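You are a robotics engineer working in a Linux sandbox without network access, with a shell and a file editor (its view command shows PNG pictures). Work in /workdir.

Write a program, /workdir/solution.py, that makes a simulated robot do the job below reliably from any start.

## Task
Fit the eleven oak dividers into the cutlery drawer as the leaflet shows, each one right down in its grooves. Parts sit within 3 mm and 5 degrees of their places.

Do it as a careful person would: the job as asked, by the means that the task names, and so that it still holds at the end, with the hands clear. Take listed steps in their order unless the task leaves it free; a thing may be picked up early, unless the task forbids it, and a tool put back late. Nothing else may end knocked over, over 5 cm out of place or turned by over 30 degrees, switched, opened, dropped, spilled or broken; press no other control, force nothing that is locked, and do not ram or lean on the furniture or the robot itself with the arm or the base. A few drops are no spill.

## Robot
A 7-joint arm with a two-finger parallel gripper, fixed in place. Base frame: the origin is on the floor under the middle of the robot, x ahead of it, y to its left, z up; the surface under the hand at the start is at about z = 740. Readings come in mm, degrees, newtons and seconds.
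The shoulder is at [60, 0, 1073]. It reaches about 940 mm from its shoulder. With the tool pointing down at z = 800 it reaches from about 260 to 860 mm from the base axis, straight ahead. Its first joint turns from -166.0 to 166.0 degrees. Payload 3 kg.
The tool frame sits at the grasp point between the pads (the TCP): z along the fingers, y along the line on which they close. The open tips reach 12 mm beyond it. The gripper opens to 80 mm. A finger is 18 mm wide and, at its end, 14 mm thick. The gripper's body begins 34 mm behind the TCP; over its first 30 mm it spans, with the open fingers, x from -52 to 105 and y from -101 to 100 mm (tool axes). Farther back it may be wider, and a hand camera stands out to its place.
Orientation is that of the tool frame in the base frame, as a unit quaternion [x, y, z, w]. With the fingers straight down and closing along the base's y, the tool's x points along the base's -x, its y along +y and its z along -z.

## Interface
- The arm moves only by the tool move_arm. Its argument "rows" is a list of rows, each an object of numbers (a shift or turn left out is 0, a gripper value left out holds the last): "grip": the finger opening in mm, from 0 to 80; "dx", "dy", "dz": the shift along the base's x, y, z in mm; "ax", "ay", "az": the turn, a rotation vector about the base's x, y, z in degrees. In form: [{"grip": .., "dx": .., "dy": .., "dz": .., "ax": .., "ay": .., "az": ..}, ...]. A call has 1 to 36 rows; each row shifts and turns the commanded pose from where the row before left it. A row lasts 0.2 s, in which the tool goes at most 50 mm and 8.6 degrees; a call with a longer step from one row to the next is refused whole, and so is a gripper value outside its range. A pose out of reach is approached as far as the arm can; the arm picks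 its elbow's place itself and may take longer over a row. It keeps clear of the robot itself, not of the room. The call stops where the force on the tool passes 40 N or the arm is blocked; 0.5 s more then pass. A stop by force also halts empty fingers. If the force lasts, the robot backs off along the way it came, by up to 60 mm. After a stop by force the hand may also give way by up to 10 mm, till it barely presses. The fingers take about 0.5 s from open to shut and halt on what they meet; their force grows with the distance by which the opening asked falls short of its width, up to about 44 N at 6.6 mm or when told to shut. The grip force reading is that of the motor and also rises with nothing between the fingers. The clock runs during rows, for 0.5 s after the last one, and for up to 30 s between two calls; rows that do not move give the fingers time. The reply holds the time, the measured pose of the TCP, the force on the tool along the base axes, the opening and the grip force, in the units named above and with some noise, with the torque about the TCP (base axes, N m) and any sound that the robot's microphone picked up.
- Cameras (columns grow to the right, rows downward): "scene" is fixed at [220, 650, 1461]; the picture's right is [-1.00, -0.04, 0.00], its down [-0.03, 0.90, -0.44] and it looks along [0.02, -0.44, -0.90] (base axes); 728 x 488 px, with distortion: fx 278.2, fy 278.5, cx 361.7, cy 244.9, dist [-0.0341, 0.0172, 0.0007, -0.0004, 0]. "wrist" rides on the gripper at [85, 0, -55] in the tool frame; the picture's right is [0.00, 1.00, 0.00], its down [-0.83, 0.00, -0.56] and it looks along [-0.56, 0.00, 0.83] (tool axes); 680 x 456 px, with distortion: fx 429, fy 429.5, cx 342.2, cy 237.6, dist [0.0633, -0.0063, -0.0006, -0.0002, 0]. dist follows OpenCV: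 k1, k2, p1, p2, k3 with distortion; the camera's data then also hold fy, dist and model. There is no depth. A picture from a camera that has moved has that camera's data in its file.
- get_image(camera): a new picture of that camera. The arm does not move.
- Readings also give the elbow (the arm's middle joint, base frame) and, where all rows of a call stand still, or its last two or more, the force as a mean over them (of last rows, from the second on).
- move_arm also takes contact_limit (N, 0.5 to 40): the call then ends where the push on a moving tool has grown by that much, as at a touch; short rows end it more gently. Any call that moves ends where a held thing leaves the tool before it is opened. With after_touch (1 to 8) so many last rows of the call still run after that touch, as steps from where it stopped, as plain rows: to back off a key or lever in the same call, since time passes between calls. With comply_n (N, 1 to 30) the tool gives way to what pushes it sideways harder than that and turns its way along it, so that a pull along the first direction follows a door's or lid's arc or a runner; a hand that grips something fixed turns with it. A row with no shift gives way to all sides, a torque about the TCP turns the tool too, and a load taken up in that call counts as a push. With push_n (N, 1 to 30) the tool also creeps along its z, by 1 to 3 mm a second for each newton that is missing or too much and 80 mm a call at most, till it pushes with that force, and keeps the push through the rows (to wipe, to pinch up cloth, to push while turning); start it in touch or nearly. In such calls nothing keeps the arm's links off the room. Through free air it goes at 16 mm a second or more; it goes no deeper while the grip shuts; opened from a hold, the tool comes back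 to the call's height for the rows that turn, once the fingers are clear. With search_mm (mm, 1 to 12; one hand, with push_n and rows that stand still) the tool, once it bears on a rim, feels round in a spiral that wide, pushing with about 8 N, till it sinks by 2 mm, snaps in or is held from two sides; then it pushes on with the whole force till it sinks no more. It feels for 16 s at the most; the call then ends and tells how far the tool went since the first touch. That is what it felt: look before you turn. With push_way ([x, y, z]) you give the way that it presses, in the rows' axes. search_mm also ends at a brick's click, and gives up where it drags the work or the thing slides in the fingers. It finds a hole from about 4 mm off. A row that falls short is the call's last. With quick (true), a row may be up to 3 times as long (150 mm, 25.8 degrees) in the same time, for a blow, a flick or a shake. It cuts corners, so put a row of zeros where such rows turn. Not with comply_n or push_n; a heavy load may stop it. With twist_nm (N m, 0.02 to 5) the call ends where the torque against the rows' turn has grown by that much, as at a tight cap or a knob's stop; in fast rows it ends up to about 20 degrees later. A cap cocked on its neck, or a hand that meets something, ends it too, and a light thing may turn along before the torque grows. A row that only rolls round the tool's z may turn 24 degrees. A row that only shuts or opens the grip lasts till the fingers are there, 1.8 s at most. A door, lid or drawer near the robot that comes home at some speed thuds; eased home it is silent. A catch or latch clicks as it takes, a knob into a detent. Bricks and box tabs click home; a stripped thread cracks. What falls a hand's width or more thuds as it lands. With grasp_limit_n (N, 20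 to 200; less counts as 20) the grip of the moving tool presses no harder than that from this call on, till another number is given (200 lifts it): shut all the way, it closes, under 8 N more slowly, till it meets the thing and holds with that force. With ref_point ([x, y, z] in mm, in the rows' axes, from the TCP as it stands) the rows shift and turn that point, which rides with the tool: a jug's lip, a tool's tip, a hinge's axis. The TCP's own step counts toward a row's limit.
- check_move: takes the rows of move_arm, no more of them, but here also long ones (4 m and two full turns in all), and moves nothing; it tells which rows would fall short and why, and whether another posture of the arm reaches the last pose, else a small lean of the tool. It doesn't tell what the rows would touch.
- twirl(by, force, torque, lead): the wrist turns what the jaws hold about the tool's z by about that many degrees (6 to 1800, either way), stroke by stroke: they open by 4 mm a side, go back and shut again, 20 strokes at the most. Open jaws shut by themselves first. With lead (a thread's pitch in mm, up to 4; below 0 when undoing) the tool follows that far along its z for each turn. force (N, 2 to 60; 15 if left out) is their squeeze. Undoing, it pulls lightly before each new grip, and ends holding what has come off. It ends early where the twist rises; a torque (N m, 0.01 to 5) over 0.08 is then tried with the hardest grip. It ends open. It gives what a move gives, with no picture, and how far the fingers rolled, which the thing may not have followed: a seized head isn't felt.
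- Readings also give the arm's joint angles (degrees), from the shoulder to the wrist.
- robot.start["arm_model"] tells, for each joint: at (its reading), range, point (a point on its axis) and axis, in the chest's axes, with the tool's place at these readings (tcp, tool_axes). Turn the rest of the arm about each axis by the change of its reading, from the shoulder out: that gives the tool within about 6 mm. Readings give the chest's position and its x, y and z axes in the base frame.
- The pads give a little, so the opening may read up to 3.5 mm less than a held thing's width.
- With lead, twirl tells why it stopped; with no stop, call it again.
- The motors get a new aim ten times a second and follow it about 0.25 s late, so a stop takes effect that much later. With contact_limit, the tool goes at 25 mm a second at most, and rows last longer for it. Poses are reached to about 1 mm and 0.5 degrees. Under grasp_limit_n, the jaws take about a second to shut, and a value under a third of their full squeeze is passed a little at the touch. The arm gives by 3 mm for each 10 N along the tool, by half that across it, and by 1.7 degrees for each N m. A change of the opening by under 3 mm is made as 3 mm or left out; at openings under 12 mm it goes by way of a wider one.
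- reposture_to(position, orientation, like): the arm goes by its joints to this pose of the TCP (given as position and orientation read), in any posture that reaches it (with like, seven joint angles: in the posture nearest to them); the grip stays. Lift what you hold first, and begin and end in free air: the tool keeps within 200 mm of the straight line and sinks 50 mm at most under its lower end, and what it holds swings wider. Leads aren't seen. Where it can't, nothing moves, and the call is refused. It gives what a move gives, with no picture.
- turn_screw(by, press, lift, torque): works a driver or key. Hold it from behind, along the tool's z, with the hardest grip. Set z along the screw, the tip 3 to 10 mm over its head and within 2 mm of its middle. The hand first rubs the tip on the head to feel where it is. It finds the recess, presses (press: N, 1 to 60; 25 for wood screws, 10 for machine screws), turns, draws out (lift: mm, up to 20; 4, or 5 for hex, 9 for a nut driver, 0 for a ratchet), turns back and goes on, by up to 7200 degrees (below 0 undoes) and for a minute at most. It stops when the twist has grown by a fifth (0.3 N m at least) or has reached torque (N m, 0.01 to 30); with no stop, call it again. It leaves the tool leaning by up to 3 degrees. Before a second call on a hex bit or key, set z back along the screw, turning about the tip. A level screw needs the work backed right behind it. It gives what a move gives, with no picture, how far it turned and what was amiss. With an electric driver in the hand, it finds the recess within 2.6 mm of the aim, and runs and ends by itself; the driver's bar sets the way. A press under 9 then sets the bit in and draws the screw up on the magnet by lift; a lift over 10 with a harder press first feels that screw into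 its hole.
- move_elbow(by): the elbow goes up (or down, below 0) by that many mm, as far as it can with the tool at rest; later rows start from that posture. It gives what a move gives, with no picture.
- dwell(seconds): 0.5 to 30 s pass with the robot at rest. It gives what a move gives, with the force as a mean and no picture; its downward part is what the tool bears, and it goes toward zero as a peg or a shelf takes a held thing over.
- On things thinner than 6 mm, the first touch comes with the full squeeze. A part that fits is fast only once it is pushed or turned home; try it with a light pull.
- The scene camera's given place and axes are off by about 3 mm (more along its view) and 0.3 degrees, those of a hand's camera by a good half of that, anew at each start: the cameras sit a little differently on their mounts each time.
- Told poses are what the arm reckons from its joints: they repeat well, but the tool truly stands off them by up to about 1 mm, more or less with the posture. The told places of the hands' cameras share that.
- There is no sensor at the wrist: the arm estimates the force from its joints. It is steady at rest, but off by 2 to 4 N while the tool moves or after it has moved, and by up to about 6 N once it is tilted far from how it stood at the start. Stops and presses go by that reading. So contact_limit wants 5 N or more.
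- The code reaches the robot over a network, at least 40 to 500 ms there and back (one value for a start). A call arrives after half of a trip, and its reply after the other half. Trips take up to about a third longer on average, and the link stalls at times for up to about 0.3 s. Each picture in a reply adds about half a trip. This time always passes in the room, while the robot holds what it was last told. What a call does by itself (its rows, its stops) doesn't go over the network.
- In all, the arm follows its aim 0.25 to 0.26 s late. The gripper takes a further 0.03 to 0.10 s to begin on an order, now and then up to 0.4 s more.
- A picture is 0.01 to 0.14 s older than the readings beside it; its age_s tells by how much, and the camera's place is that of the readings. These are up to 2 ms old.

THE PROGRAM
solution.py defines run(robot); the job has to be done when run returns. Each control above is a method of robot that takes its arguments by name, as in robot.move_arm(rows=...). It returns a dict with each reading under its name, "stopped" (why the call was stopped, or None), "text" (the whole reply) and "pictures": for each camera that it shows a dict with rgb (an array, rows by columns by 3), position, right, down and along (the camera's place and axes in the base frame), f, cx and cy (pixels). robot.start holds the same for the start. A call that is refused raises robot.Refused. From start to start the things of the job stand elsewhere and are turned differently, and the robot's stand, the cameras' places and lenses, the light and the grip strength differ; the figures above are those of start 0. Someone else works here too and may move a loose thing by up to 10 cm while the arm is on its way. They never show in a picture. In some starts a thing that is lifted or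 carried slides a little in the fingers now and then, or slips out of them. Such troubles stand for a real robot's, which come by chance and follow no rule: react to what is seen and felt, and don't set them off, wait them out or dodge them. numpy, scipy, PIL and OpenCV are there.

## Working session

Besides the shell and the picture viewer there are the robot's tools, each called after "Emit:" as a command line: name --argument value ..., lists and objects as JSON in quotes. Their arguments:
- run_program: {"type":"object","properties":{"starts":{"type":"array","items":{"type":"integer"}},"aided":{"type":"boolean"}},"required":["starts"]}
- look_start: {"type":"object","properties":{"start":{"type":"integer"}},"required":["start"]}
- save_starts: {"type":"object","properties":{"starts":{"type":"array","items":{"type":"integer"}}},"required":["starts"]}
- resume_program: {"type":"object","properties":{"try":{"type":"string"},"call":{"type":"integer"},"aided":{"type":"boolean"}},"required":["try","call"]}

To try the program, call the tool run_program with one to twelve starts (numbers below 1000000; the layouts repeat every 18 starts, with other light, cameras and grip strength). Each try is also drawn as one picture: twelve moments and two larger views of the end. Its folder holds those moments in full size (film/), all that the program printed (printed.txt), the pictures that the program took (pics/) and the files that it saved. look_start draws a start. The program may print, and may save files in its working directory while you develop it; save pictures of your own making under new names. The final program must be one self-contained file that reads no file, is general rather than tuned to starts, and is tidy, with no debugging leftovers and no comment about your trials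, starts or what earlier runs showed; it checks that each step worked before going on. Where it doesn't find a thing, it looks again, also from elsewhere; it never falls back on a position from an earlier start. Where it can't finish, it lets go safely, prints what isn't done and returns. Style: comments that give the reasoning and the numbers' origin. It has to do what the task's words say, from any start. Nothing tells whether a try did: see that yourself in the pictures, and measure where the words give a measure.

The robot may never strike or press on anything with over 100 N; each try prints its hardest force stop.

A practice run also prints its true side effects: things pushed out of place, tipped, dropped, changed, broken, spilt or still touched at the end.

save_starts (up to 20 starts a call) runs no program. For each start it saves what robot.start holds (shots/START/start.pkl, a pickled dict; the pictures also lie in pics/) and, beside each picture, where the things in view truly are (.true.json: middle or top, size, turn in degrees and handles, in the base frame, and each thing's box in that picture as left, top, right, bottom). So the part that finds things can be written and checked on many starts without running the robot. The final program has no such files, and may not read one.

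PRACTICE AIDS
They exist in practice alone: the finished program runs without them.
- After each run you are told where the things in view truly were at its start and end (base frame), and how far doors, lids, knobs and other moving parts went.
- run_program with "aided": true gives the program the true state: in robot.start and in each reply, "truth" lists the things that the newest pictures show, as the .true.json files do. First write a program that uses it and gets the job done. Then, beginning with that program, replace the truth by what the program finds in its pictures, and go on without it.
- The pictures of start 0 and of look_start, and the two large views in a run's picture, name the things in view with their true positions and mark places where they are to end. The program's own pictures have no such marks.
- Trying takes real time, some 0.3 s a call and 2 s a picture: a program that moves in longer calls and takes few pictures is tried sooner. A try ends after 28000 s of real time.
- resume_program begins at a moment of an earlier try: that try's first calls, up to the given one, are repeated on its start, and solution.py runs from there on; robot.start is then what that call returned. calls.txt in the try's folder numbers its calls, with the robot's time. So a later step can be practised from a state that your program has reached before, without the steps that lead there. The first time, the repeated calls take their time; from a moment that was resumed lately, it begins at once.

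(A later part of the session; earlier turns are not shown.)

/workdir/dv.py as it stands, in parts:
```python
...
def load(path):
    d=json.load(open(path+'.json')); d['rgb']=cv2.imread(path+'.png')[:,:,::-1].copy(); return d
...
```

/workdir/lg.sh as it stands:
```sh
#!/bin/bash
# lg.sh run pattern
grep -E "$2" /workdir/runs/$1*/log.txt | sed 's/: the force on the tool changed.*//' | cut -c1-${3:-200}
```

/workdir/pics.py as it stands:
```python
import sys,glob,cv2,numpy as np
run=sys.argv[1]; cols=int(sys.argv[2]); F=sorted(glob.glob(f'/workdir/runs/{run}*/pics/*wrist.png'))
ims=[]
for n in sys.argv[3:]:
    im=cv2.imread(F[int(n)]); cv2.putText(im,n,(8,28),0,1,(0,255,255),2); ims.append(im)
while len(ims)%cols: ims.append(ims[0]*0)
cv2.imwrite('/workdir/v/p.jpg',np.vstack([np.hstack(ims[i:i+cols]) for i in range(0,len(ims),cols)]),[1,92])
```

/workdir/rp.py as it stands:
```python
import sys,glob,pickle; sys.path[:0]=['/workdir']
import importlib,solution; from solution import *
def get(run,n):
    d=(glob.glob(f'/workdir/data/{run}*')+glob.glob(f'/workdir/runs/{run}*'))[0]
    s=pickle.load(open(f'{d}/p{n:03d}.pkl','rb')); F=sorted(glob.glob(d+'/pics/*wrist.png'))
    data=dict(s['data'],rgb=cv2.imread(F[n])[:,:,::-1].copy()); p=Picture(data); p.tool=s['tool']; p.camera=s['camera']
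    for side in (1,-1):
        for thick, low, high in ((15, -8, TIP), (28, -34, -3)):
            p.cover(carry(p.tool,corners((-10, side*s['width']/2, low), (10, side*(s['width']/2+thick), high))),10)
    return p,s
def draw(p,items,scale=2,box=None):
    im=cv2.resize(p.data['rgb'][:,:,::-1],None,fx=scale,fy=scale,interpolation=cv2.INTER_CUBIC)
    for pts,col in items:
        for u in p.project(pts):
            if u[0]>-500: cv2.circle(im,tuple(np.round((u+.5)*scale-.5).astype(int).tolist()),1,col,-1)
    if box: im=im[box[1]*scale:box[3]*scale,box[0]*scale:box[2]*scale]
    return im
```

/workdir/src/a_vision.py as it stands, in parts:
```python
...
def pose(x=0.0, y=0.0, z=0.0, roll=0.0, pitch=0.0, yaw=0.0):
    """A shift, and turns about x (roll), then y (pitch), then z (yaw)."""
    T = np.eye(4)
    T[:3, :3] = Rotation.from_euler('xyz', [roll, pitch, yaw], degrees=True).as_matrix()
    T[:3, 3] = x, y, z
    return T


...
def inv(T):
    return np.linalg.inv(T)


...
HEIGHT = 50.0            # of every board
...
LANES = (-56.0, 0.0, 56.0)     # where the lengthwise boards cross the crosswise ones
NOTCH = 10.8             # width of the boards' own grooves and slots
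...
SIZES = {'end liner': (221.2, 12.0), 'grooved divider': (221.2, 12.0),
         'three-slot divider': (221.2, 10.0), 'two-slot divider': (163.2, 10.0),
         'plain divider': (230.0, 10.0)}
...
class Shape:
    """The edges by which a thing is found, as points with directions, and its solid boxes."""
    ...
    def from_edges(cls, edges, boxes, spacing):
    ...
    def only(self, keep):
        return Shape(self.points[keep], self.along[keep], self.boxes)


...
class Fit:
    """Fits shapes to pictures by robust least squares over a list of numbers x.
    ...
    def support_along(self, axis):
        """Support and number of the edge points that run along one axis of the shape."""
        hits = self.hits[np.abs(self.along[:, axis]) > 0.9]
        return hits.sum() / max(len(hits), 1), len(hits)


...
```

```bash
cd /workdir; cat src/c_job.py
```

```text
# ---------------------------------------------------------------- the job

# The places in the drawer's frame, in the leaflet's order. The liners' grooves face inward.
Place = collections.namedtuple('Place', 'kind pose')
PLACES = [Place('end liner', pose(x, 0, SEATED, yaw=90 * np.sign(x))) for x in (-LINER_X, LINER_X)]
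PLACES += [Place('grooved divider', pose(GROOVED_X, 0, SEATED, yaw=90))]
PLACES += [Place('three-slot divider', pose(x, 0, SEATED, yaw=90)) for x in SLOTTED_X]
PLACES += [Place('two-slot divider', pose((GROOVED_X + LINER_X) / 2, y, SEATED)) for y in (0, *LANES[::2])]
PLACES += [Place('plain divider', pose((GROOVED_X - LINER_X) / 2, y, SEATED)) for y in (0, *LANES[::2])]

FROM_END = 69.0          # gripped this far from its end, a board has that end right under the camera
OPENING = 20.0           # leaves 3 mm to the board and to its neighbours in the stand
LEAN = 19.0              # a board passes its groove's mouth at a lean of up to 20 degrees


class Thing:
    """The drawer or a stand, with the boards that are in it as a list of places."""

    def __init__(self, name, body, boards, height):
        self.name, self.body, self.boards, self.height = name, body, boards, height
        self.pose = None

    def shape(self):
        members = [(BOARDS[board.kind], board.pose) for board in self.boards]
        return Shape.joined(members + [(self.body, np.eye(4))] * (self.body is not None))


class Grooves:
    """The pair of grooves of one place, and the poses of a board on its way into them."""

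    def __init__(self, kind, drawer, seat, held, shoulder):
        crosswise = abs(seat[1, 0]) > 0.5
        # The crosswise boards enter at the rim, the lengthwise ones at the top of the crosswise ones.
        self.deep = HEIGHT - SEATED * crosswise
        self.mouth = drawer @ seat @ pose(z=self.deep - HEIGHT)
        self.at_front = kind == 'end liner' and seat[0, 3] < 0
        # The end under the camera leads. A liner leans inward, the others toward the robot.
        self.end = np.sign(held[0, 0])
        self.side = 1 if kind == 'end liner' else np.sign((inv(self.mouth) @ pose(*shoulder))[1, 3])
        self.length, thickness = SIZES[kind]
        self.corner = np.array([self.end * self.length / 2, self.side * thickness / 2, 0])

    def board(self, along, across, depth, lean=0.0, rise=0.0):
        """The board's pose with its leading low corner at a depth and its other end higher by `rise`.

        `along` and `across` are how far it is off the middle of its play at the mouth, toward its
        leading end and toward the side to which it leans.
        """
        shift = self.end * along, self.side * (across - depth * np.tan(np.radians(lean))), -depth
        tilt = pose(*self.corner + shift, roll=-self.side * lean, pitch=self.end * np.degrees(rise / self.length))
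        return self.mouth @ tilt @ pose(*(0, 0, HEIGHT) - self.corner)

    def depths(self, board):
        """How deep the two ends of a board at this pose are in the grooves."""
        ends = [(end * self.length / 2, 0, -HEIGHT) for end in (self.end, -self.end)]
        return -carry(inv(self.mouth) @ board, ends)[:, 2]


class Job:
    def __init__(self, robot):
        self.arm = Arm(robot)
        self.drawer = Thing('drawer', DRAWER, [], RIM)
        self.stands = [
            Thing(name, None, [Place(kind, pose(y=(i - (len(kinds) - 1) / 2) * STAND_PITCH))
                               for i, kind in enumerate(kinds)], STAND_TOP)
            for name, kinds in STANDS.items()]
        self.table = TABLE_Z
        self.oak = None          # oakness above which a pixel is oak, in this light
        self.kind = None         # of the board in the fingers
        self.held = None         # its pose in the tool's frame
        self.overview = []

    # ------------------------------------------------------------ finding things

    def look(self):
        """A picture in which the held board is measured anew and then left out."""
        picture = self.arm.look()
        if self.kind:
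            fit = fit_held(picture, self.kind, self.held)
            LOG('  held', parts_of(inv(self.held) @ fit.pose), 'grip', parts_of(inv(fit.pose) @ DOWN), 'sup', fit.support_along(0), fit.support_along(1), 'err', fit.error)  # DBG
            picture.held = fit
            x, y = np.array(SIZES[self.kind]) / 2
            edges = [(s, t, z) for s in np.linspace(-x, x, 40) for t in (-y, y) for z in (0, -HEIGHT)]
            picture.cover(carry(picture.tool @ self.held, edges), 10)
        return picture

    def survey(self):
        """Three pictures from high up, which together cover the table within the arm's reach."""
        self.overview = []
        azimuths = sorted((5, 42, 80), reverse=self.arm.azimuth(self.arm.aim) > 42)
        for azimuth in azimuths:
            self.arm.travel(pose(*self.arm.shoulder[:2], TABLE_Z + 390, yaw=azimuth) @ pose(400) @ DOWN)
            self.overview.append(self.look())

    def outward(self, T, axis):
        """The heading along one of a pose's axes that leads away from the robot."""
        heading = yaw_of(T) + 90 * axis
        return heading + 180 * (abs(wrap(heading - self.arm.azimuth(T))) > 90)

    def viewpoint(self, thing, T):
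        if thing is self.drawer:
            return self.arm.viewpoint(T[:3, 3], self.outward(T, 1), 380)
        return self.arm.viewpoint(T[:3, 3], self.outward(T, 0), 290)

    def candidates(self, thing, picture, centre, half, count):
        """Fits of a thing at the likeliest places in a picture, either way round."""
        shape, is_drawer = thing.shape(), thing is self.drawer
        centre = np.r_[centre[:2], self.table + thing.height]
        found = scan(picture, shape, centre, half, np.arange(0, 180, 1.5 if is_drawer else 2.5),
                     None if is_drawer else self.oak, count)
        fits = [max((fit_flat(picture, shape, T @ pose(yaw=turn)) for turn in (0, 180)),
                    key=lambda fit: fit.hits.sum()) for _, T in found]
        return sorted(fits, key=lambda fit: -fit.hits.sum())

    @staticmethod
    def sound(fit):
        """Whether a fit rests on edges that run both ways, so that it cannot have slid along some."""
        (along, many), (across, some) = fit.support_along(0), fit.support_along(1)
        return min(many, some) >= 6 and min(along, across) > 0.4 and fit.support > 0.6

    def confirm(self, thing, guess):
        """Looks at a place from above and takes the thing's pose from there, if it is there."""
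        for _ in range(3):
            self.arm.travel(self.viewpoint(thing, guess))
            picture = self.look()
            fit = self.candidates(thing, picture, guess[:3, 3], 130, 3)[0]
            LOG(' confirm', thing.name, parts_of(fit.pose), fit.support, fit.support_along(0), fit.support_along(1), fit.count / len(thing.shape().points))  # DBG
            if not self.sound(fit):
                return False
            # Seen askew or off centre, some of it may be out of the picture: look once more.
            shift, turn = gap(self.viewpoint(thing, fit.pose), self.viewpoint(thing, guess))
            if shift < 70 and turn < 20:
                thing.pose, thing.picture = fit.pose, picture
                return True
            guess = fit.pose
        return False

    def find(self, thing):
        """Looks for a thing where it last was, then over the whole table."""
        if thing.pose is not None:
            self.overview = []
            if self.confirm(thing, thing.pose):
                return
        for _ in range(2):
            if not self.overview:
                self.survey()
            fits = []
            for picture in self.overview:
                picture.camera = picture.told @ self.arm.correction
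                eye, along = picture.camera[:3, 3], picture.camera[:3, 2]
                fits += self.candidates(thing, picture, eye + along * (self.table - eye[2]) / along[2], 400, 2)
            fits.sort(key=lambda fit: -fit.hits.sum())
            LOG(' find', thing.name, [(parts_of(f.pose)[[0, 1, 5]], f.hits.sum(), round(f.support, 2)) for f in fits])  # DBG
            for fit in fits[:4]:
                if self.arm.reaches(self.viewpoint(thing, fit.pose)) and self.confirm(thing, fit.pose):
                    return
            self.overview = []
        raise Trouble(f'the {thing.name} was not found')

    def follow(self, thing, picture):
        """Refines a thing's pose in a picture. False if it is no longer where it was."""
        fit = fit_flat(picture, thing.shape(), raised(thing.pose, self.table + thing.height))
        LOG(' follow', thing.name, fit.x, 'err', fit.error, 'sup', fit.support, fit.support_along(0), fit.support_along(1))  # DBG
        if self.sound(fit):
            thing.pose = fit.pose
        return self.sound(fit)

    def calibrate(self):
        """Finds how the camera truly sits, from pictures of the drawer from four sides."""
        for _ in range(3):
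            self.find(self.drawer)
            guess, pictures = self.drawer.pose, [self.drawer.picture]
            heading = self.outward(guess, 1)
            for turn, distance, pitch in ((60, 330, 0), (0, 360, -22), (-60, 330, 0), (0, 300, 11)):
                self.arm.travel(self.arm.viewpoint(guess[:3, 3], heading + turn, distance, pitch))
                pictures.append(self.look())

            def parts(x):
                return pose(*x[:6]), guess @ pose(*x[6:9], yaw=x[9])

            def poses(x):
                correction, drawer = parts(x)
                return [inv(picture.told @ correction) @ drawer for picture in pictures]

            fit = Fit([(picture, DRAWER) for picture in pictures], poses,
                      (3, 3, 3, 0.4, 0.4, 0.4, 10, 10, 2, 2), (9, 7, 5, 4, 3, 2, 2))
            self.arm.correction, self.drawer.pose = parts(fit.x)
            for picture in pictures:
                picture.camera = picture.told @ self.arm.correction
            singles = [fit_flat(picture, DRAWER, self.drawer.pose) for picture in pictures]
            LOG('calib', fit.x, fit.error, fit.support, [(s.x, round(s.support, 2)) for s in singles])  # DBG
            # The pictures only agree if nobody has moved the drawer in between.
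            if all(self.sound(single) and np.abs(single.x).max() < 1 for single in singles):
                self.table = self.drawer.pose[2, 3] - RIM
                rim = [(x, y, 0) for x in range(-200, 200, 10) for y in (-116, 116)]
                uv = pictures[0].project(carry(self.drawer.pose, rim))
                self.oak = np.median(oakness(sample(pictures[0].rgb, uv[pictures[0].sees(uv)]))) + 0.2
                return
            self.arm.correction = np.eye(4)
        raise Trouble('the pictures of the drawer do not agree')

    # ------------------------------------------------------------ taking a board

    def room(self, tool):
        """The least distance between the hand at a pose and the drawer."""
        points = carry(inv(self.drawer.pose) @ tool, HAND)[:, None]
        boxes = DRAWER.boxes
        outside = np.maximum(np.maximum(boxes[:, 0] - points, points - boxes[:, 1]), 0)
        return np.linalg.norm(outside, axis=2).min()

    def grasp(self, kind, board):
        """The tool's pose for a board in a stand, leant back only as far as the reach demands."""
        board = pose(*board[:3, 3], yaw=self.outward(board, 0))
        # A liner is gripped higher: the fingers cannot follow it down beside the drawer's end.
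        spot = board @ pose(FROM_END + 3 * (kind == 'two-slot divider') - SIZES[kind][0] / 2, 0, -2 if kind == 'end liner' else -4)
        tools = [spot @ pose(pitch=-pitch) @ DOWN for pitch in range(0, 21, 5)]
        return next((tool for tool in tools if self.arm.reaches(tool)), tools[-1])

    def take_hold(self, stand, place):
        """Looks at a board in its stand and grips it. False if that did not work out."""
        arm, kind = self.arm, place.kind
        board = stand.pose @ place.pose
        # Aimed 30 mm short of the middle, the picture takes in both ends.
        arm.travel(arm.aimed(raised(self.grasp(kind, board), CRUISE),
                             carry(pose(*board[:3, 3], yaw=self.outward(board, 0)), (-30, 0, 0))))
        if abs(arm.width - OPENING) > 1:
            arm.grip(OPENING)
        picture = self.look()
        if not self.follow(stand, picture):
            self.find(stand)
            return False
        fit = fit_flat(picture, BOARDS[kind], stand.pose @ place.pose)
        LOG(' board', kind, fit.x, fit.error, fit.support_along(0), fit.support_along(1))  # DBG
        grasp = self.grasp(kind, fit.pose)
        if not arm.move(pose(z=40) @ grasp, pose(z=24) @ grasp, step=25):
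            return False
        if arm.move(grasp, step=4, contact_limit=10):
            arm.grip(0)
            # The pads give, so the opening reads about 0.5 mm under the thickness.
            if abs(arm.width + 0.5 - SIZES[kind][1]) < 0.9:
                arm.look()  # DBG
                # The pads bring the board into their middle plane.
                x, _, z, _, pitch, _ = parts_of(inv(fit.pose) @ arm.tool @ DOWN)
                self.held = inv(pose(x, 0, z, pitch=pitch) @ DOWN)
                LOG(' prior', parts_of(inv(fit.pose) @ arm.tool @ DOWN))  # DBG
                return True
            arm.grip(OPENING)
        return False

    def make_room(self, stand, place):
        """Slides a stand away from the drawer where the hand would meet the drawer's front."""
        away = stand.pose[:3, 1] * -np.sign((inv(stand.pose) @ self.drawer.pose)[1, 3])

        def shortfall(board):
            grasp = self.grasp(board.kind, stand.pose @ board.pose)
            return next(s for s in range(200) if self.room(pose(*away * s) @ grasp) > 4)

        needed = shortfall(place)
        if not needed:
            return True
        LOG(' room', needed)  # DBG
        handles = [board for board in stand.boards if not shortfall(board)]
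        if not handles:
            raise Trouble(f'the {stand.name} is too close to the drawer')
        if self.take_hold(stand, min(handles, key=lambda board: abs(board.pose[1, 3]))):
            shift = pose(*away * (needed + 3))
            self.arm.move(shift @ self.arm.aim, step=4, contact_limit=15)
            self.arm.grip(OPENING)
            stand.pose = shift @ stand.pose
        return False

    def pick(self, kind):
        stand = next(stand for stand in self.stands if any(b.kind == kind for b in stand.boards))
        if stand.pose is None:
            self.find(stand)
        for _ in range(6):
            # The nearest to the drawer first, while others are left by which to slide the stand.
            place = min((board for board in stand.boards if board.kind == kind),
                        key=lambda board: gap(stand.pose @ board.pose, self.drawer.pose)[0])
            if self.make_room(stand, place) and self.take_hold(stand, place):
                self.arm.move(pose(z=20) @ self.arm.aim, step=5)
                stand.boards = [board for board in stand.boards if board is not place]
                self.kind = kind
                return
        raise Trouble(f'a {kind} could not be taken from its stand')

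    # ------------------------------------------------------------ fitting a board

    def way_round(self, place):
        """The place's pose in the drawer, turned end for end where that suits the hand better."""
        def cost(T):
            tool = self.drawer.pose @ T @ inv(self.held)
            over = pose(z=10) @ tool
            return (not self.arm.reaches(tool), self.room(over) < 1, abs(self.arm.wrist_for(tool) + 45))

        turns = (0,) if place.kind == 'end liner' else (0, 180)
        return min((place.pose @ pose(yaw=turn) for turn in turns), key=cost)

    def hover(self, place):
        """Brings the board over its place and finds the drawer anew. Gives the place's grooves."""
        for _ in range(3):
            seat = self.way_round(place)
            seated = self.drawer.pose @ seat
            tool = raised(seated @ inv(self.held), CRUISE)
            self.arm.travel(self.arm.aimed(tool, carry(pose(*seated[:3, 3], yaw=heading_of(tool)), (-30, 0, 0))))
            picture = self.look()
            if self.follow(self.drawer, picture):
                self.held = self.held @ pose(y=parts_of(inv(self.held) @ picture.held.pose)[1])
                return Grooves(place.kind, self.drawer.pose, seat, self.held, self.arm.shoulder)
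            self.find(self.drawer)
        raise Trouble('the drawer could not be measured')

    def where(self, grooves, label):  # DBG
        g, arm = grooves, self.arm  # DBG
        length, thickness = SIZES[self.kind]  # DBG
        B = inv(g.mouth) @ arm.tool @ self.held  # DBG
        p = carry(B, [(e * length / 2, g.side * thickness / 2, -HEIGHT) for e in (g.end, -g.end)])  # DBG
        LOG('   at', label, 'along', g.end * p[0, 0] - length / 2, 'across', g.side * p[:, 1] - thickness / 2 + p[:, 2] * np.tan(np.radians(g.side * parts_of(B)[3])), 'depth', -p[:, 2], 'F', arm.force @ g.mouth[:3, :3] * [g.end, g.side, 1], 'M', np.array(arm.reply['moment']) @ g.mouth[:3, :3])  # DBG

    def steer(self, grooves, *stages, **options):
        return self.arm.move(*(grooves.board(*stage) @ inv(self.held) for stage in stages), **options)

    def enter(self, grooves):
        """Feels the board 10 mm into its grooves. True if both ends have gone in."""
        dip = (SIZES[self.kind][1] - 1.6) * np.tan(np.radians(LEAN)) + 0.5
        if not self.steer(grooves, (-1.3, -1.3, -25, 6, 5.5), (-1.3, -1.3, -4, LEAN, 5.5), step=20, turn=4):
            return False
        self.where(grooves, 'above')  # DBG
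        for label, stage in (('dip', (-1.3, -1.3, dip, LEAN, 5.5)), ('along', (1.6, -1.3, dip, LEAN, 5.5)),
                             ('level', (1.6, -1.3, dip, LEAN, 0)), ('across', (1.0, 1.7, dip, LEAN, 0)),
                             ('upright', (0.6, 1.5, 5.5, 0)), ('in', (0.5, 0.4, 10, 0))):
            went = self.steer(grooves, stage, step=1.5, turn=2.5, contact_limit=20)
            self.where(grooves, label)  # DBG
            if not went:
                return False
        picture = self.look()
        depths = grooves.depths(picture.tool @ picture.held.pose)
        LOG('   depths', depths)  # DBG
        if depths.min() < 4.5:
            self.held = picture.held.pose
            return False
        return True

    def lower(self, grooves):
        """Takes the board down its grooves as far as the fingers can follow it."""
        if self.kind == 'end liner':
            tips = (grooves.board(0, 0, 0) @ inv(self.held))[2, 3] - TIP - self.drawer.pose[2, 3]
            depth, lean = (tips - (FRONT[1][2] - 16), 2) if grooves.at_front else (tips - 1.5, 0)
            self.steer(grooves, (0.5, 0.4, depth, lean), step=3, contact_limit=12)
            self.where(grooves, 'down')  # DBG
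            return True
        goals = [(HEIGHT / 2 - 4, 3), (HEIGHT / 2 + 4, 1.2)] * (self.kind == 'two-slot divider')
        for depth, step in goals + [(grooves.deep - 4, 3), (grooves.deep + 3, 1.2)]:
            for _ in range(3):
                went = self.steer(grooves, (0.5, 0.4, depth), step=step, contact_limit=9)
                self.where(grooves, 'down')  # DBG
                reached = grooves.depths(self.arm.tool @ self.held).mean()
                if went or reached > grooves.deep - 1.5:
                    break
                ring = [(0.3 + 1.8 * np.cos(a), 0.3 + 1.8 * np.sin(a), reached + 1.2)
                        for a in np.radians(np.arange(45, 406, 90))]
                self.steer(grooves, *ring, (0.5, 0.4, reached + 1.2), step=1.2, contact_limit=20)
                self.where(grooves, 'wiggled')  # DBG
            else:
                return False
        return True

    def insert(self, place):
        for _ in range(4):
            grooves = self.hover(place)
            if self.enter(grooves) and self.lower(grooves):
                self.look()  # DBG
                self.arm.grip(15 if grooves.at_front else OPENING)
                self.kind = None
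                self.drawer.boards.append(place)
                self.arm.move(pose(z=30) @ self.arm.aim, step=8)
                return
            LOG(' RETRY')  # DBG
            self.arm.move(raised(self.arm.aim, self.drawer.pose[2, 3] + 75), step=6)
        raise Trouble(f'a {place.kind} would not go into its grooves')

    def run(self):
        self.calibrate()
        for stand in self.stands:
            self.find(stand)
        for place in PLACES:
            LOG('==', place.kind)  # DBG
            self.pick(place.kind)
            self.insert(place)
        self.arm.travel(self.viewpoint(self.drawer, self.drawer.pose))
        self.look()


def run(robot):
    job = Job(robot)
    try:
        job.run()
    except Trouble as trouble:
        print('Not done:', trouble)
```

```bash
cd /workdir; ls runs data; ls runs/012*; ./lg.sh 012 '==|PIC|held|prior|RETRY|depths' 170 | head -120
```

```text
data:
007_start7
008_start1
008_start11
008_start15
008_start16
008_start8
008_start9
011

runs:
002_start9
003_start7
004_start7
005_start7
006_start7
007_start7
008_start1
008_start11
008_start15
008_start16
008_start8
008_start9
009_start7
010_start7
011_start7
012_start7
calls.txt
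film
film.png
log.txt
p001.pkl
p002.pkl
p003.pkl
p004.pkl
p005.pkl
p006.pkl
p007.pkl
p008.pkl
p009.pkl
p010.pkl
p011.pkl
p012.pkl
p013.pkl
p014.pkl
p015.pkl
p016.pkl
p017.pkl
p018.pkl
p019.pkl
p020.pkl
p021.pkl
p022.pkl
p023.pkl
p024.pkl
p025.pkl
p026.pkl
p027.pkl
p028.pkl
p029.pkl
p030.pkl
p031.pkl
p032.pkl
p033.pkl
p034.pkl
p035.pkl
p036.pkl
p037.pkl
p038.pkl
p039.pkl
p040.pkl
p041.pkl
p042.pkl
p043.pkl
p044.pkl
pics
printed.txt
solution.py
  PIC 1 dtool [0.01 0.01 -0.02 -0.05 -0.02 0.05]
  PIC 2 dtool [-0.03 0.14 0.03 0.06 -0.12 0.05]
  PIC 3 dtool [0.07 0.10 -0.06 0.00 -0.13 0.07]
  PIC 4 dtool [0.09 -0.35 -0.11 0.11 -0.04 0.06]
  PIC 5 dtool [-0.18 -0.19 0.14 0.13 -0.08 0.14]
  PIC 6 dtool [0.31 -0.12 0.02 -0.04 -0.12 0.13]
  PIC 7 dtool [0.13 0.15 -0.15 0.00 -0.06 0.12]
  PIC 8 dtool [0.30 -0.00 0.15 -0.02 -0.05 0.02]
  PIC 9 dtool [0.11 0.15 0.02 0.10 -0.08 0.07]
  PIC 10 dtool [0.19 -0.15 0.10 0.07 -0.01 0.06]
== end liner
  PIC 11 dtool [0.16 -0.03 -0.34 0.03 0.01 0.11]
  PIC 12 dtool [-0.08 -0.18 0.01 -0.01 -0.02 0.10]
 prior [-42.07 0.49 -2.33 -0.08 -0.23 0.08]
  PIC 13 dtool [0.18 -0.09 -0.08 0.06 -0.11 0.05]
  held [-0.71 0.44 -1.15 -0.60 1.77 0.43] grip [-41.30 -0.10 -2.45 0.61 -2.00 -0.45] sup (0.88 76) (0.90 20) err [0.08 0.09 0.21 0.12 0.11 0.09]
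  PIC 14 dtool [0.31 -0.14 -0.16 0.05 0.02 0.11]
  held [0.19 -0.64 0.64 -0.31 -0.65 -0.08] grip [-42.29 0.16 -2.49 0.31 0.42 0.08] sup (1.00 78) (0.95 20) err [0.05 0.08 0.20 0.08 0.11 0.08]
   depths [9.71 6.63]
  PIC 15 dtool [-0.04 -0.13 -0.10 0.02 -0.06 0.10]
  held [0.21 -0.90 1.09 -0.07 -0.95 -0.26] grip [-42.33 0.27 -2.72 0.07 0.71 0.26] sup (1.00 77) (0.40 20) err [0.06 0.08 0.27 0.08 0.18 0.09]
== end liner
  PIC 16 dtool [-0.30 0.31 0.42 0.00 -0.07 0.09]
  PIC 17 dtool [-0.35 0.16 0.32 0.05 -0.04 0.07]
 prior [-41.75 0.85 -1.79 0.02 -0.05 0.13]
  PIC 18 dtool [-0.05 -0.06 -0.07 0.03 -0.13 0.09]
  held [0.73 0.09 -0.01 -0.65 -0.63 0.01] grip [-42.49 -0.07 -1.31 0.65 0.58 -0.00] sup (1.00 80) (0.60 20) err [0.06 0.08 0.27 0.07 0.15 0.09]
  PIC 19 dtool [0.06 0.23 -0.00 0.07 -0.07 0.09]
  held [-7.08 -0.30 -1.37 -0.01 0.60 -0.24] grip [-34.67 0.07 -0.79 0.01 -0.66 0.24] sup (0.85 95) (0.90 10) err [0.10 0.07 0.57 0.20 0.73 0.09]
   depths [10.50 11.47]
  PIC 20 dtool [-0.08 -0.08 -0.21 -0.01 -0.06 0.11]
  held [-4.78 0.47 -11.80 0.03 6.53 0.21] grip [-37.87 -0.42 5.74 -0.00 -6.59 -0.21] sup (0.74 98) (0.91 11) err [0.16 0.08 0.62 0.20 0.77 0.09]
== grooved divider
  PIC 21 dtool [0.04 0.16 0.31 0.02 -0.03 0.11]
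  PIC 22 dtool [-0.29 0.36 -0.05 0.04 -0.02 0.12]
 prior [-41.32 1.14 -3.40 -0.11 -0.12 0.20]
  PIC 23 dtool [-0.05 0.06 -0.06 0.12 -0.03 0.13]
  held [1.03 -0.13 -0.56 -0.58 0.12 -0.15] grip [-42.34 0.05 -2.93 0.58 -0.24 0.14] sup (1.00 76) (0.20 20) err [0.06 0.08 0.24 0.06 0.17 0.08]
  PIC 24 dtool [-0.41 0.08 -0.10 -0.00 -0.05 0.05]
  held [-6.94 0.01 -0.70 -0.00 0.20 -0.13] grip [-34.37 0.04 -2.82 0.00 -0.32 0.13] sup (0.85 92) (0.90 10) err [0.10 0.07 0.57 0.20 0.72 0.09]
   depths [10.55 9.70]
  PIC 25 dtool [-0.07 0.12 0.08 0.00 -0.04 0.11]
  held [3.75 0.09 -5.29 0.00 1.28 -0.12] grip [-45.10 -0.05 0.89 -0.01 -1.39 0.12] sup (1.00 77) (0.50 20) err [0.19 0.10 0.81 0.20 0.89 0.11]
== three-slot divider
  PIC 26 dtool [0.36 -0.05 0.06 0.04 -0.00 0.05]
  PIC 27 dtool [0.07 -0.02 -0.06 0.02 -0.01 0.08]
 prior [-41.40 0.22 -3.55 -0.04 -0.24 0.02]
  PIC 28 dtool [-0.29 -0.14 -0.11 -0.01 -0.04 0.15]
  held [1.32 -0.38 -2.69 0.27 0.99 -0.14] grip [-42.70 0.27 -1.60 -0.27 -1.22 0.14] sup (1.00 76) (0.73 22) err [0.06 0.09 0.25 0.08 0.13 0.09]
  PIC 29 dtool [0.08 -0.03 -0.27 0.01 -0.07 0.16]
  held [0.48 0.21 1.31 -0.23 -2.53 0.08] grip [-42.06 0.24 -3.01 0.23 2.29 -0.07] sup (0.90 78) (0.73 22) err [0.06 0.09 0.25 0.09 0.12 0.09]
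   depths [13.07 0.86]
 RETRY
  PIC 30 dtool [-0.00 -0.16 -0.27 0.13 -0.13 0.07]
  held [0.00 -0.04 -0.07 -0.06 -0.26 -0.10] grip [-42.08 0.21 -2.75 0.29 2.55 0.03] sup (1.00 80) (0.36 22) err [0.06 0.08 0.30 0.07 0.17 0.08]
  PIC 31 dtool [0.33 -0.20 0.06 0.07 -0.09 -0.01]
  held [-0.47 -0.07 2.16 0.12 -2.44 -0.12] grip [-41.77 0.26 -3.39 0.11 4.73 0.04] sup (0.90 81) (0.82 22) err [0.05 0.09 0.23 0.09 0.12 0.09]
   depths [11.60 -0.16]
 RETRY
  PIC 32 dtool [0.02 -0.03 0.16 0.07 -0.04 0.01]
  held [0.01 0.09 0.06 -0.01 -0.30 0.01] grip [-41.80 0.18 -3.23 0.11 5.03 0.02] sup (1.00 82) (0.68 22) err [0.06 0.08 0.20 0.07 0.15 0.08]
  PIC 33 dtool [-0.02 0.04 -0.08 0.04 -0.04 0.09]
  held [0.05 -0.17 0.10 -0.10 -0.63 -0.25] grip [-41.86 0.16 -3.03 0.22 5.36 0.30] sup (0.88 82) (0.61 23) err [0.07 0.08 0.15 0.09 0.14 0.08]
   depths [9.96 6.26]
  PIC 34 dtool [0.03 -0.01 0.15 -0.09 -0.09 0.09]
  held [1.60 0.26 -1.98 -0.01 -0.69 -0.24] grip [-43.38 -0.27 -0.88 0.13 5.42 0.27] sup (0.96 82) (0.43 23) err [0.09 0.09 0.22 0.19 0.35 0.10]
== three-slot divider
  PIC 35 dtool [0.09 -0.06 0.19 0.08 -0.13 -0.05]
  PIC 36 dtool [-0.07 -0.17 -0.16 0.08 -0.12 0.04]
 prior [-42.42 -0.69 -3.51 -0.07 -0.00 -0.21]
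  PIC 37 dtool [-0.10 0.27 0.14 0.10 -0.04 -0.01]
  held [1.02 -0.84 -0.65 0.51 -0.49 -0.46] grip [-43.47 0.46 -2.49 -0.51 0.49 0.46] sup (0.87 75) (0.50 22) err [0.06 0.09 0.18 0.07 0.13 0.09]
  PIC 38 dtool [0.13 -0.21 -0.13 -0.01 -0.11 0.03]
  held [1.62 0.02 2.05 0.26 -3.06 -0.48] grip [-44.28 0.43 -3.20 -0.24 3.06 0.47] sup (0.73 74) (0.41 22) err [0.13 0.10 0.20 0.11 0.24 0.10]
   depths [13.90 -1.85]
 RETRY
  PIC 39 dtool [0.34 -0.23 0.04 0.05 -0.02 0.09]
  held [-0.61 0.61 -1.47 -0.44 0.93 0.43] grip [-43.64 0.17 -2.43 0.20 2.13 0.06] sup (0.88 76) (0.50 22) err [0.05 0.08 0.17 0.07 0.13 0.09]
  PIC 40 dtool [0.04 -0.04 0.11 0.11 -0.03 0.11]
  held [-0.03 -0.21 -4.67 -0.16 4.88 0.14] grip [-44.21 0.15 -2.29 -0.10 -1.82 0.32] sup (0.97 72) (0.87 23) err [0.06 0.08 0.12 0.07 0.11 0.09]
   depths [1.27 20.30]
 RETRY
  PIC 41 dtool [0.06 0.11 0.32 0.03 -0.06 0.03]
  held [0.16 -0.40 -6.56 -0.32 4.30 -0.24] grip [-44.57 0.36 0.93 0.18 -6.12 0.53] sup (0.96 72) (0.36 22) err [0.19 0.10 0.29 0.11 0.30 0.11]
  PIC 42 dtool [-0.22 0.02 -0.15 0.01 -0.03 0.08]
  held [0.48 0.46 -3.32 -0.08 4.69 0.04] grip [-44.63 0.13 -2.63 -0.05 -6.51 0.27] sup (0.98 64) (0.35 23) err [0.08 0.10 0.33 0.07 0.24 0.10]
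   depths [1.36 19.84]
 RETRY
  PIC 43 dtool [0.13 0.16 -0.20 0.07 -0.06 0.17]
  held [-0.20 0.06 0.38 0.09 0.02 0.04] grip [-44.42 0.09 -3.04 -0.15 -6.54 0.24] sup (0.90 62) (0.52 23) err [0.08 0.11 0.19 0.07 0.15 0.11]
  PIC 44 dtool [-0.49 0.27 0.20 0.06 -0.06 0.17]
  held [0.04 -0.19 -1.89 -0.14 3.42 -0.07] grip [-44.54 0.21 -3.41 0.08 -9.94 0.32] sup (0.98 54) (0.78 23) err [0.07 0.12 0.16 0.06 0.11 0.12]
   depths [1.28 14.34]
 RETRY
```

```bash
cd /workdir; cp -r runs/012* data/012; cp -r runs/009* data/009; python pics.py 012 3 13 19 20 24 28 29 38 40 44
```

```text
(no output)
```

View /workdir/v/p.jpg

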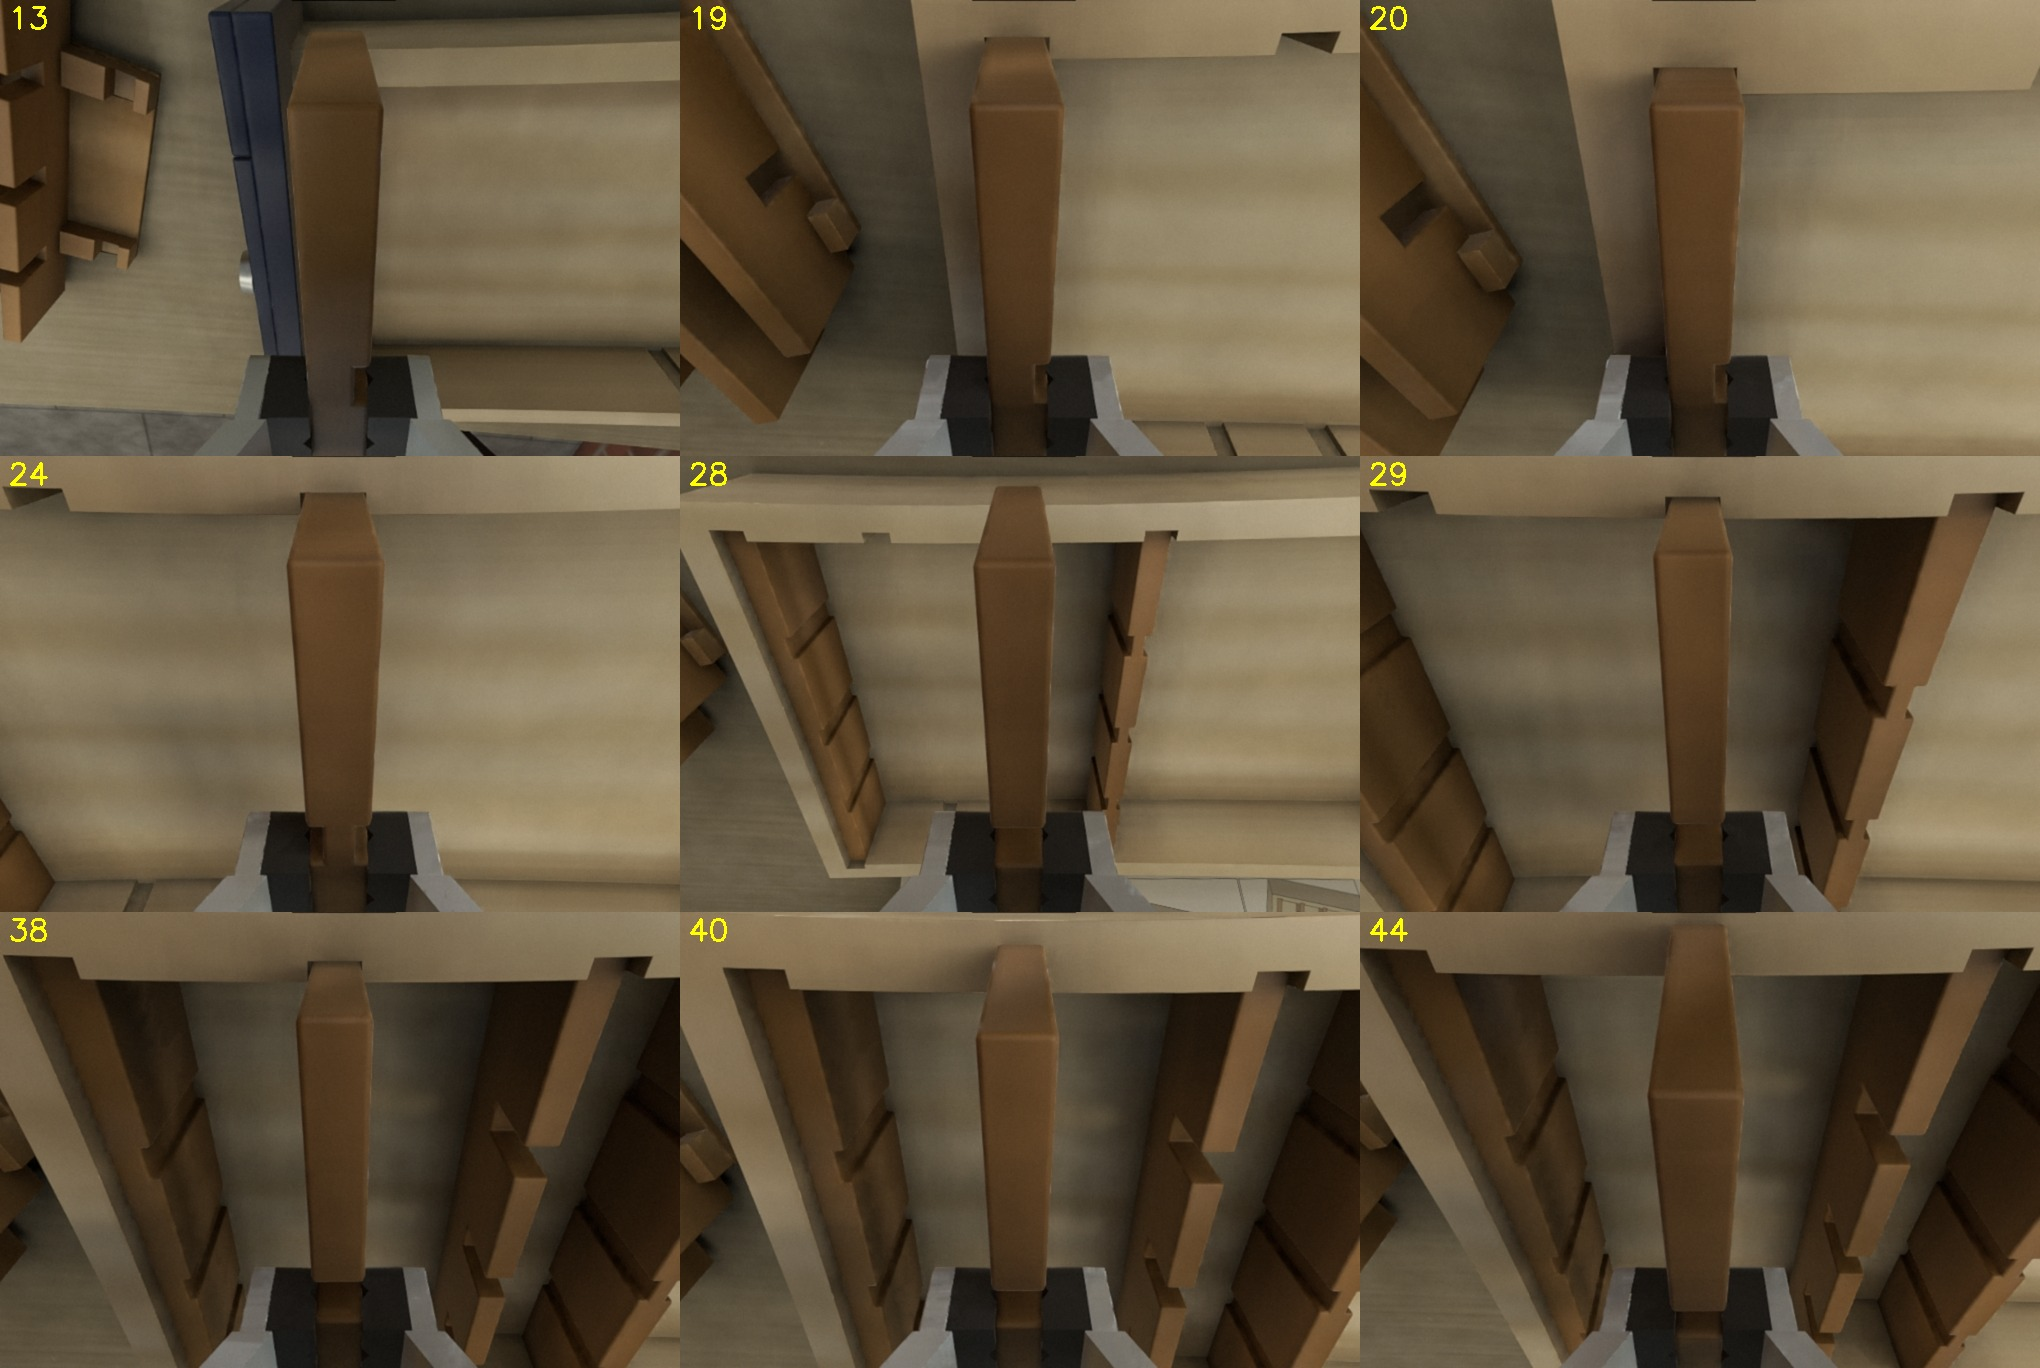

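```bash
cd /workdir; cat > th.py <<'EOF'
from rp import *
import time
np.set_printoptions(precision=2,suppress=True,linewidth=200)
def silhouette(kind, eye, EASED=1.0, dt=0.0):
    x, y = np.array(SIZES[kind]) / 2 - EASED
    y+=dt
    end = np.sign(eye[0])
    top, bottom = -EASED, EASED - HEIGHT
    path = [(end*(x-75), y, top), (end*x, y, top)] + [(end*x, y, bottom)] * int(abs(eye[0]) > x + EASED)
    path += [(a, -b, c) for a, b, c in path[::-1]]
    line = Shape.from_edges(list(zip(path, path[1:])), [((0, 0, -30), (0, 0, -30))], 1.0)
    outward = np.cross(line.along, eye - line.points) * end
    outward /= np.linalg.norm(outward, axis=1, keepdims=True)
    line.points = line.points + EASED * outward
    keep = np.ones(len(outward),bool)
    if SIZES[kind][0] == 221.2: keep = np.abs(line.points[:, :1] - LANES).min(1) > NOTCH / 2 + 1.5
    line.along = line.along*end
    return line.only(keep)
def local(p,kind,guess,r=1.0,dt=0,spread=(3,1,3,.3,3,.5),reaches=(8,6,4,3,2,2)):
    to_camera=inv(p.camera)@p.tool
    grip = inv(guess)[:3, 3] * [1, 0, 1]
    place=lambda x: guess@pose(*grip)@pose(*x)@pose(*-grip)
    sh=silhouette(kind,inv(to_camera@guess)[:3,3],r,dt)
    f=Fit([(p,sh)],lambda x:[to_camera@place(x)],spread,reaches); f.pose=place(f.x); f.shape=sh
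    return f
def firsts(run):
    out=[];prev=None
    for n in range(1,200):
        try: s=pickle.load(open(glob.glob(f'/workdir/data/{run}*')[0]+f'/p{n:03d}.pkl','rb'))
        except Exception: break
        if s['kind'] and not prev: out.append(n)
        prev=s['kind']
    return out
if __name__=='__main__':
  for r in (0.5,1.0,1.5):
    print('r',r); X=[]
    for run in ('011','012'):
      for n in firsts(run):
        p,s=get(run,n); f=local(p,s['kind'],s['held'],r); e=np.sign(s['held'][0,0]); x=f.x*[e,e,1,e,e,1]; X.append(x)
        print(run,n,s['kind'][:9],x,f.error,[round(f.support_along(i)[0],2) for i in range(3)])
    print(np.mean(X,0),np.std(X,0))
EOF
python th.py
```

```text
r 0.5
011 13 end liner [ 2.7   0.09  9.39 -0.22 -0.38 -0.05] [0.07 0.09 0.17 0.07 0.14 0.09] [np.float64(1.0), np.float64(1.0), np.float64(0.9)]
011 18 end liner [ 2.26  0.02  9.3  -0.46  0.24 -0.12] [0.08 0.09 0.18 0.06 0.15 0.09] [np.float64(1.0), np.float64(1.0), np.float64(0.95)]
011 23 grooved d [ 2.21  0.03  8.37 -0.46  0.16 -0.02] [0.07 0.09 0.17 0.06 0.13 0.09] [np.float64(1.0), np.float64(1.0), np.float64(0.9)]
011 33 three-slo [ 3.29  0.14 10.34 -0.49  0.45 -0.19] [0.09 0.1  0.25 0.07 0.2  0.1 ] [np.float64(1.0), np.float64(0.86), np.float64(0.88)]
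011 43 three-slo [ 2.84  0.17 10.76 -0.06  0.57 -0.37] [0.08 0.1  0.21 0.06 0.15 0.09] [np.float64(0.97), np.float64(1.0), np.float64(0.93)]
012 13 end liner [ 2.85  0.04  9.02  0.49 -0.49 -0.17] [0.08 0.1  0.19 0.07 0.15 0.1 ] [np.float64(0.91), np.float64(1.0), np.float64(0.9)]
012 18 end liner [ 2.5  -0.15  9.11  0.76  0.3  -0.09] [0.08 0.09 0.19 0.06 0.14 0.09] [np.float64(1.0), np.float64(1.0), np.float64(0.95)]
012 23 grooved d [ 2.44 -0.06  8.99  0.62  0.16 -0.17] [0.07 0.08 0.16 0.06 0.13 0.08] [np.float64(1.0), np.float64(1.0), np.float64(0.95)]
012 28 three-slo [ 3.02  0.03 10.44 -0.16  0.38 -0.13] [0.1  0.1  0.29 0.07 0.25 0.1 ] [np.float64(1.0), np.float64(0.0), np.float64(0.86)]
012 37 three-slo [ 3.08  0.14 10.86 -0.55  0.75 -0.31] [0.1  0.12 0.27 0.08 0.21 0.12] [np.float64(0.93), np.float64(1.0), np.float64(0.94)]
[ 2.72  0.05  9.66 -0.05  0.21 -0.16] [0.34 0.09 0.82 0.47 0.37 0.1 ]
r 1.0
011 13 end liner [ 4.63 -0.23 17.04 -0.7   0.97 -0.22] [0.3  0.15 0.52 0.1  0.44 0.15] [np.float64(0.74), np.float64(0.25), np.float64(0.41)]
011 18 end liner [ 5.24 -0.18 19.3   0.16  0.7  -0.06] [0.18 0.12 0.27 0.09 0.24 0.13] [np.float64(1.0), np.float64(1.0), np.float64(0.38)]
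011 23 grooved d [ 0.9  -1.56  1.2  -0.05 -2.03  0.07] [0.63 0.26 2.46 0.14 0.49 0.12] [np.float64(0.41), np.float64(1.0), np.float64(0.46)]
011 33 three-slo [ 1.85 -0.53 12.89  0.25 -7.31  0.31] [0.27 0.24 0.55 0.14 0.46 0.23] [np.float64(0.76), np.float64(1.0), np.float64(0.11)]
011 43 three-slo [ 0.27 -0.19 14.42 -0.03 -4.48 -0.29] [0.31 0.18 0.63 0.16 0.59 0.17] [np.float64(1.0), np.float64(0.17), np.float64(0.12)]
012 13 end liner [ 4.   -0.04 18.35 -0.47 -0.49 -0.27] [0.2  0.15 0.33 0.09 0.31 0.15] [np.float64(0.93), np.float64(0.62), np.float64(0.23)]
012 18 end liner [ 5.24 -0.39 17.41  0.51  0.86 -0.18] [0.11 0.11 0.19 0.08 0.16 0.11] [np.float64(1.0), np.float64(1.0), np.float64(0.59)]
012 23 grooved d [ 5.52 -0.18 18.95  0.19  0.89 -0.22] [0.15 0.12 0.23 0.08 0.2  0.12] [np.float64(1.0), np.float64(1.0), np.float64(0.47)]
012 28 three-slo [ 1.95  2.5   1.67  0.1   0.63 -0.93] [0.78 0.28 2.5  0.27 0.82 0.16] [np.float64(0.21), np.float64(0.0), np.float64(0.5)]
012 37 three-slo [ 6.91 -0.39 18.08 -0.29 -1.08 -0.08] [0.11 0.12 0.22 0.1  0.19 0.12] [np.float64(0.98), np.float64(1.0), np.float64(0.46)]
[ 3.65 -0.12 13.93 -0.03 -1.13 -0.19] [2.13 0.96 6.53 0.34 2.64 0.3 ]
r 1.5
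011 13 end liner [ 0.27 -0.33 -0.08 -0.   -0.23 -0.06] [1.51 0.42 2.59 0.3  2.34 0.43] [np.float64(0.0), np.float64(0.57), np.float64(0.0)]
011 18 end liner [ 1.    0.    0.22  0.   -0.74  0.06] [1.44 0.38 2.53 0.28 2.26 0.34] [np.float64(0.0), np.float64(0.29), np.float64(0.0)]
011 23 grooved d [ 0.24  0.01  0.05 -0.    0.03  0.03] [1.42 0.55 2.89 0.3  2.5  0.43] [np.float64(0.0), np.float64(0.0), np.float64(0.0)]
011 33 three-slo [ 1.28  0.69  0.13  0.05 -0.71  0.23] [1.48 0.36 2.74 0.27 2.52 0.35] [np.float64(0.0), np.float64(0.6), np.float64(0.03)]
011 43 three-slo [-1.09  0.34  0.32  0.01  0.66  0.13] [1.33 0.39 2.73 0.28 2.14 0.37] [np.float64(0.0), np.float64(0.4), np.float64(0.0)]
012 13 end liner [ 0.04  0.16  0.27  0.   -0.07  0.1 ] [1.37 0.44 2.69 0.29 2.26 0.4 ] [np.float64(0.0), np.float64(0.43), np.float64(0.0)]
012 18 end liner [-0.25  0.37  0.62  0.01  0.57  0.22] [1.33 0.32 2.69 0.3  2.05 0.37] [np.float64(0.0), np.float64(0.14), np.float64(0.0)]
012 23 grooved d [ 0.12 -0.19  0.12 -0.   -0.06 -0.06] [1.58 0.4  2.81 0.3  2.6  0.43] [np.float64(0.0), np.float64(0.0), np.float64(0.0)]
012 28 three-slo [ 1.05  0.1  -0.09  0.01 -0.64  0.08] [1.52 0.39 2.88 0.29 2.55 0.37] [np.float64(0.0), np.float64(0.0), np.float64(0.0)]
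012 37 three-slo [ 4.22  1.02 -0.02 -0.02 -0.36  0.29] [1.05 0.47 2.8  0.27 1.78 0.4 ] [np.float64(0.0), np.float64(1.0), np.float64(0.18)]
[ 0.69  0.22  0.15  0.01 -0.15  0.1 ] [1.35 0.38 0.2  0.02 0.47 0.11]
```

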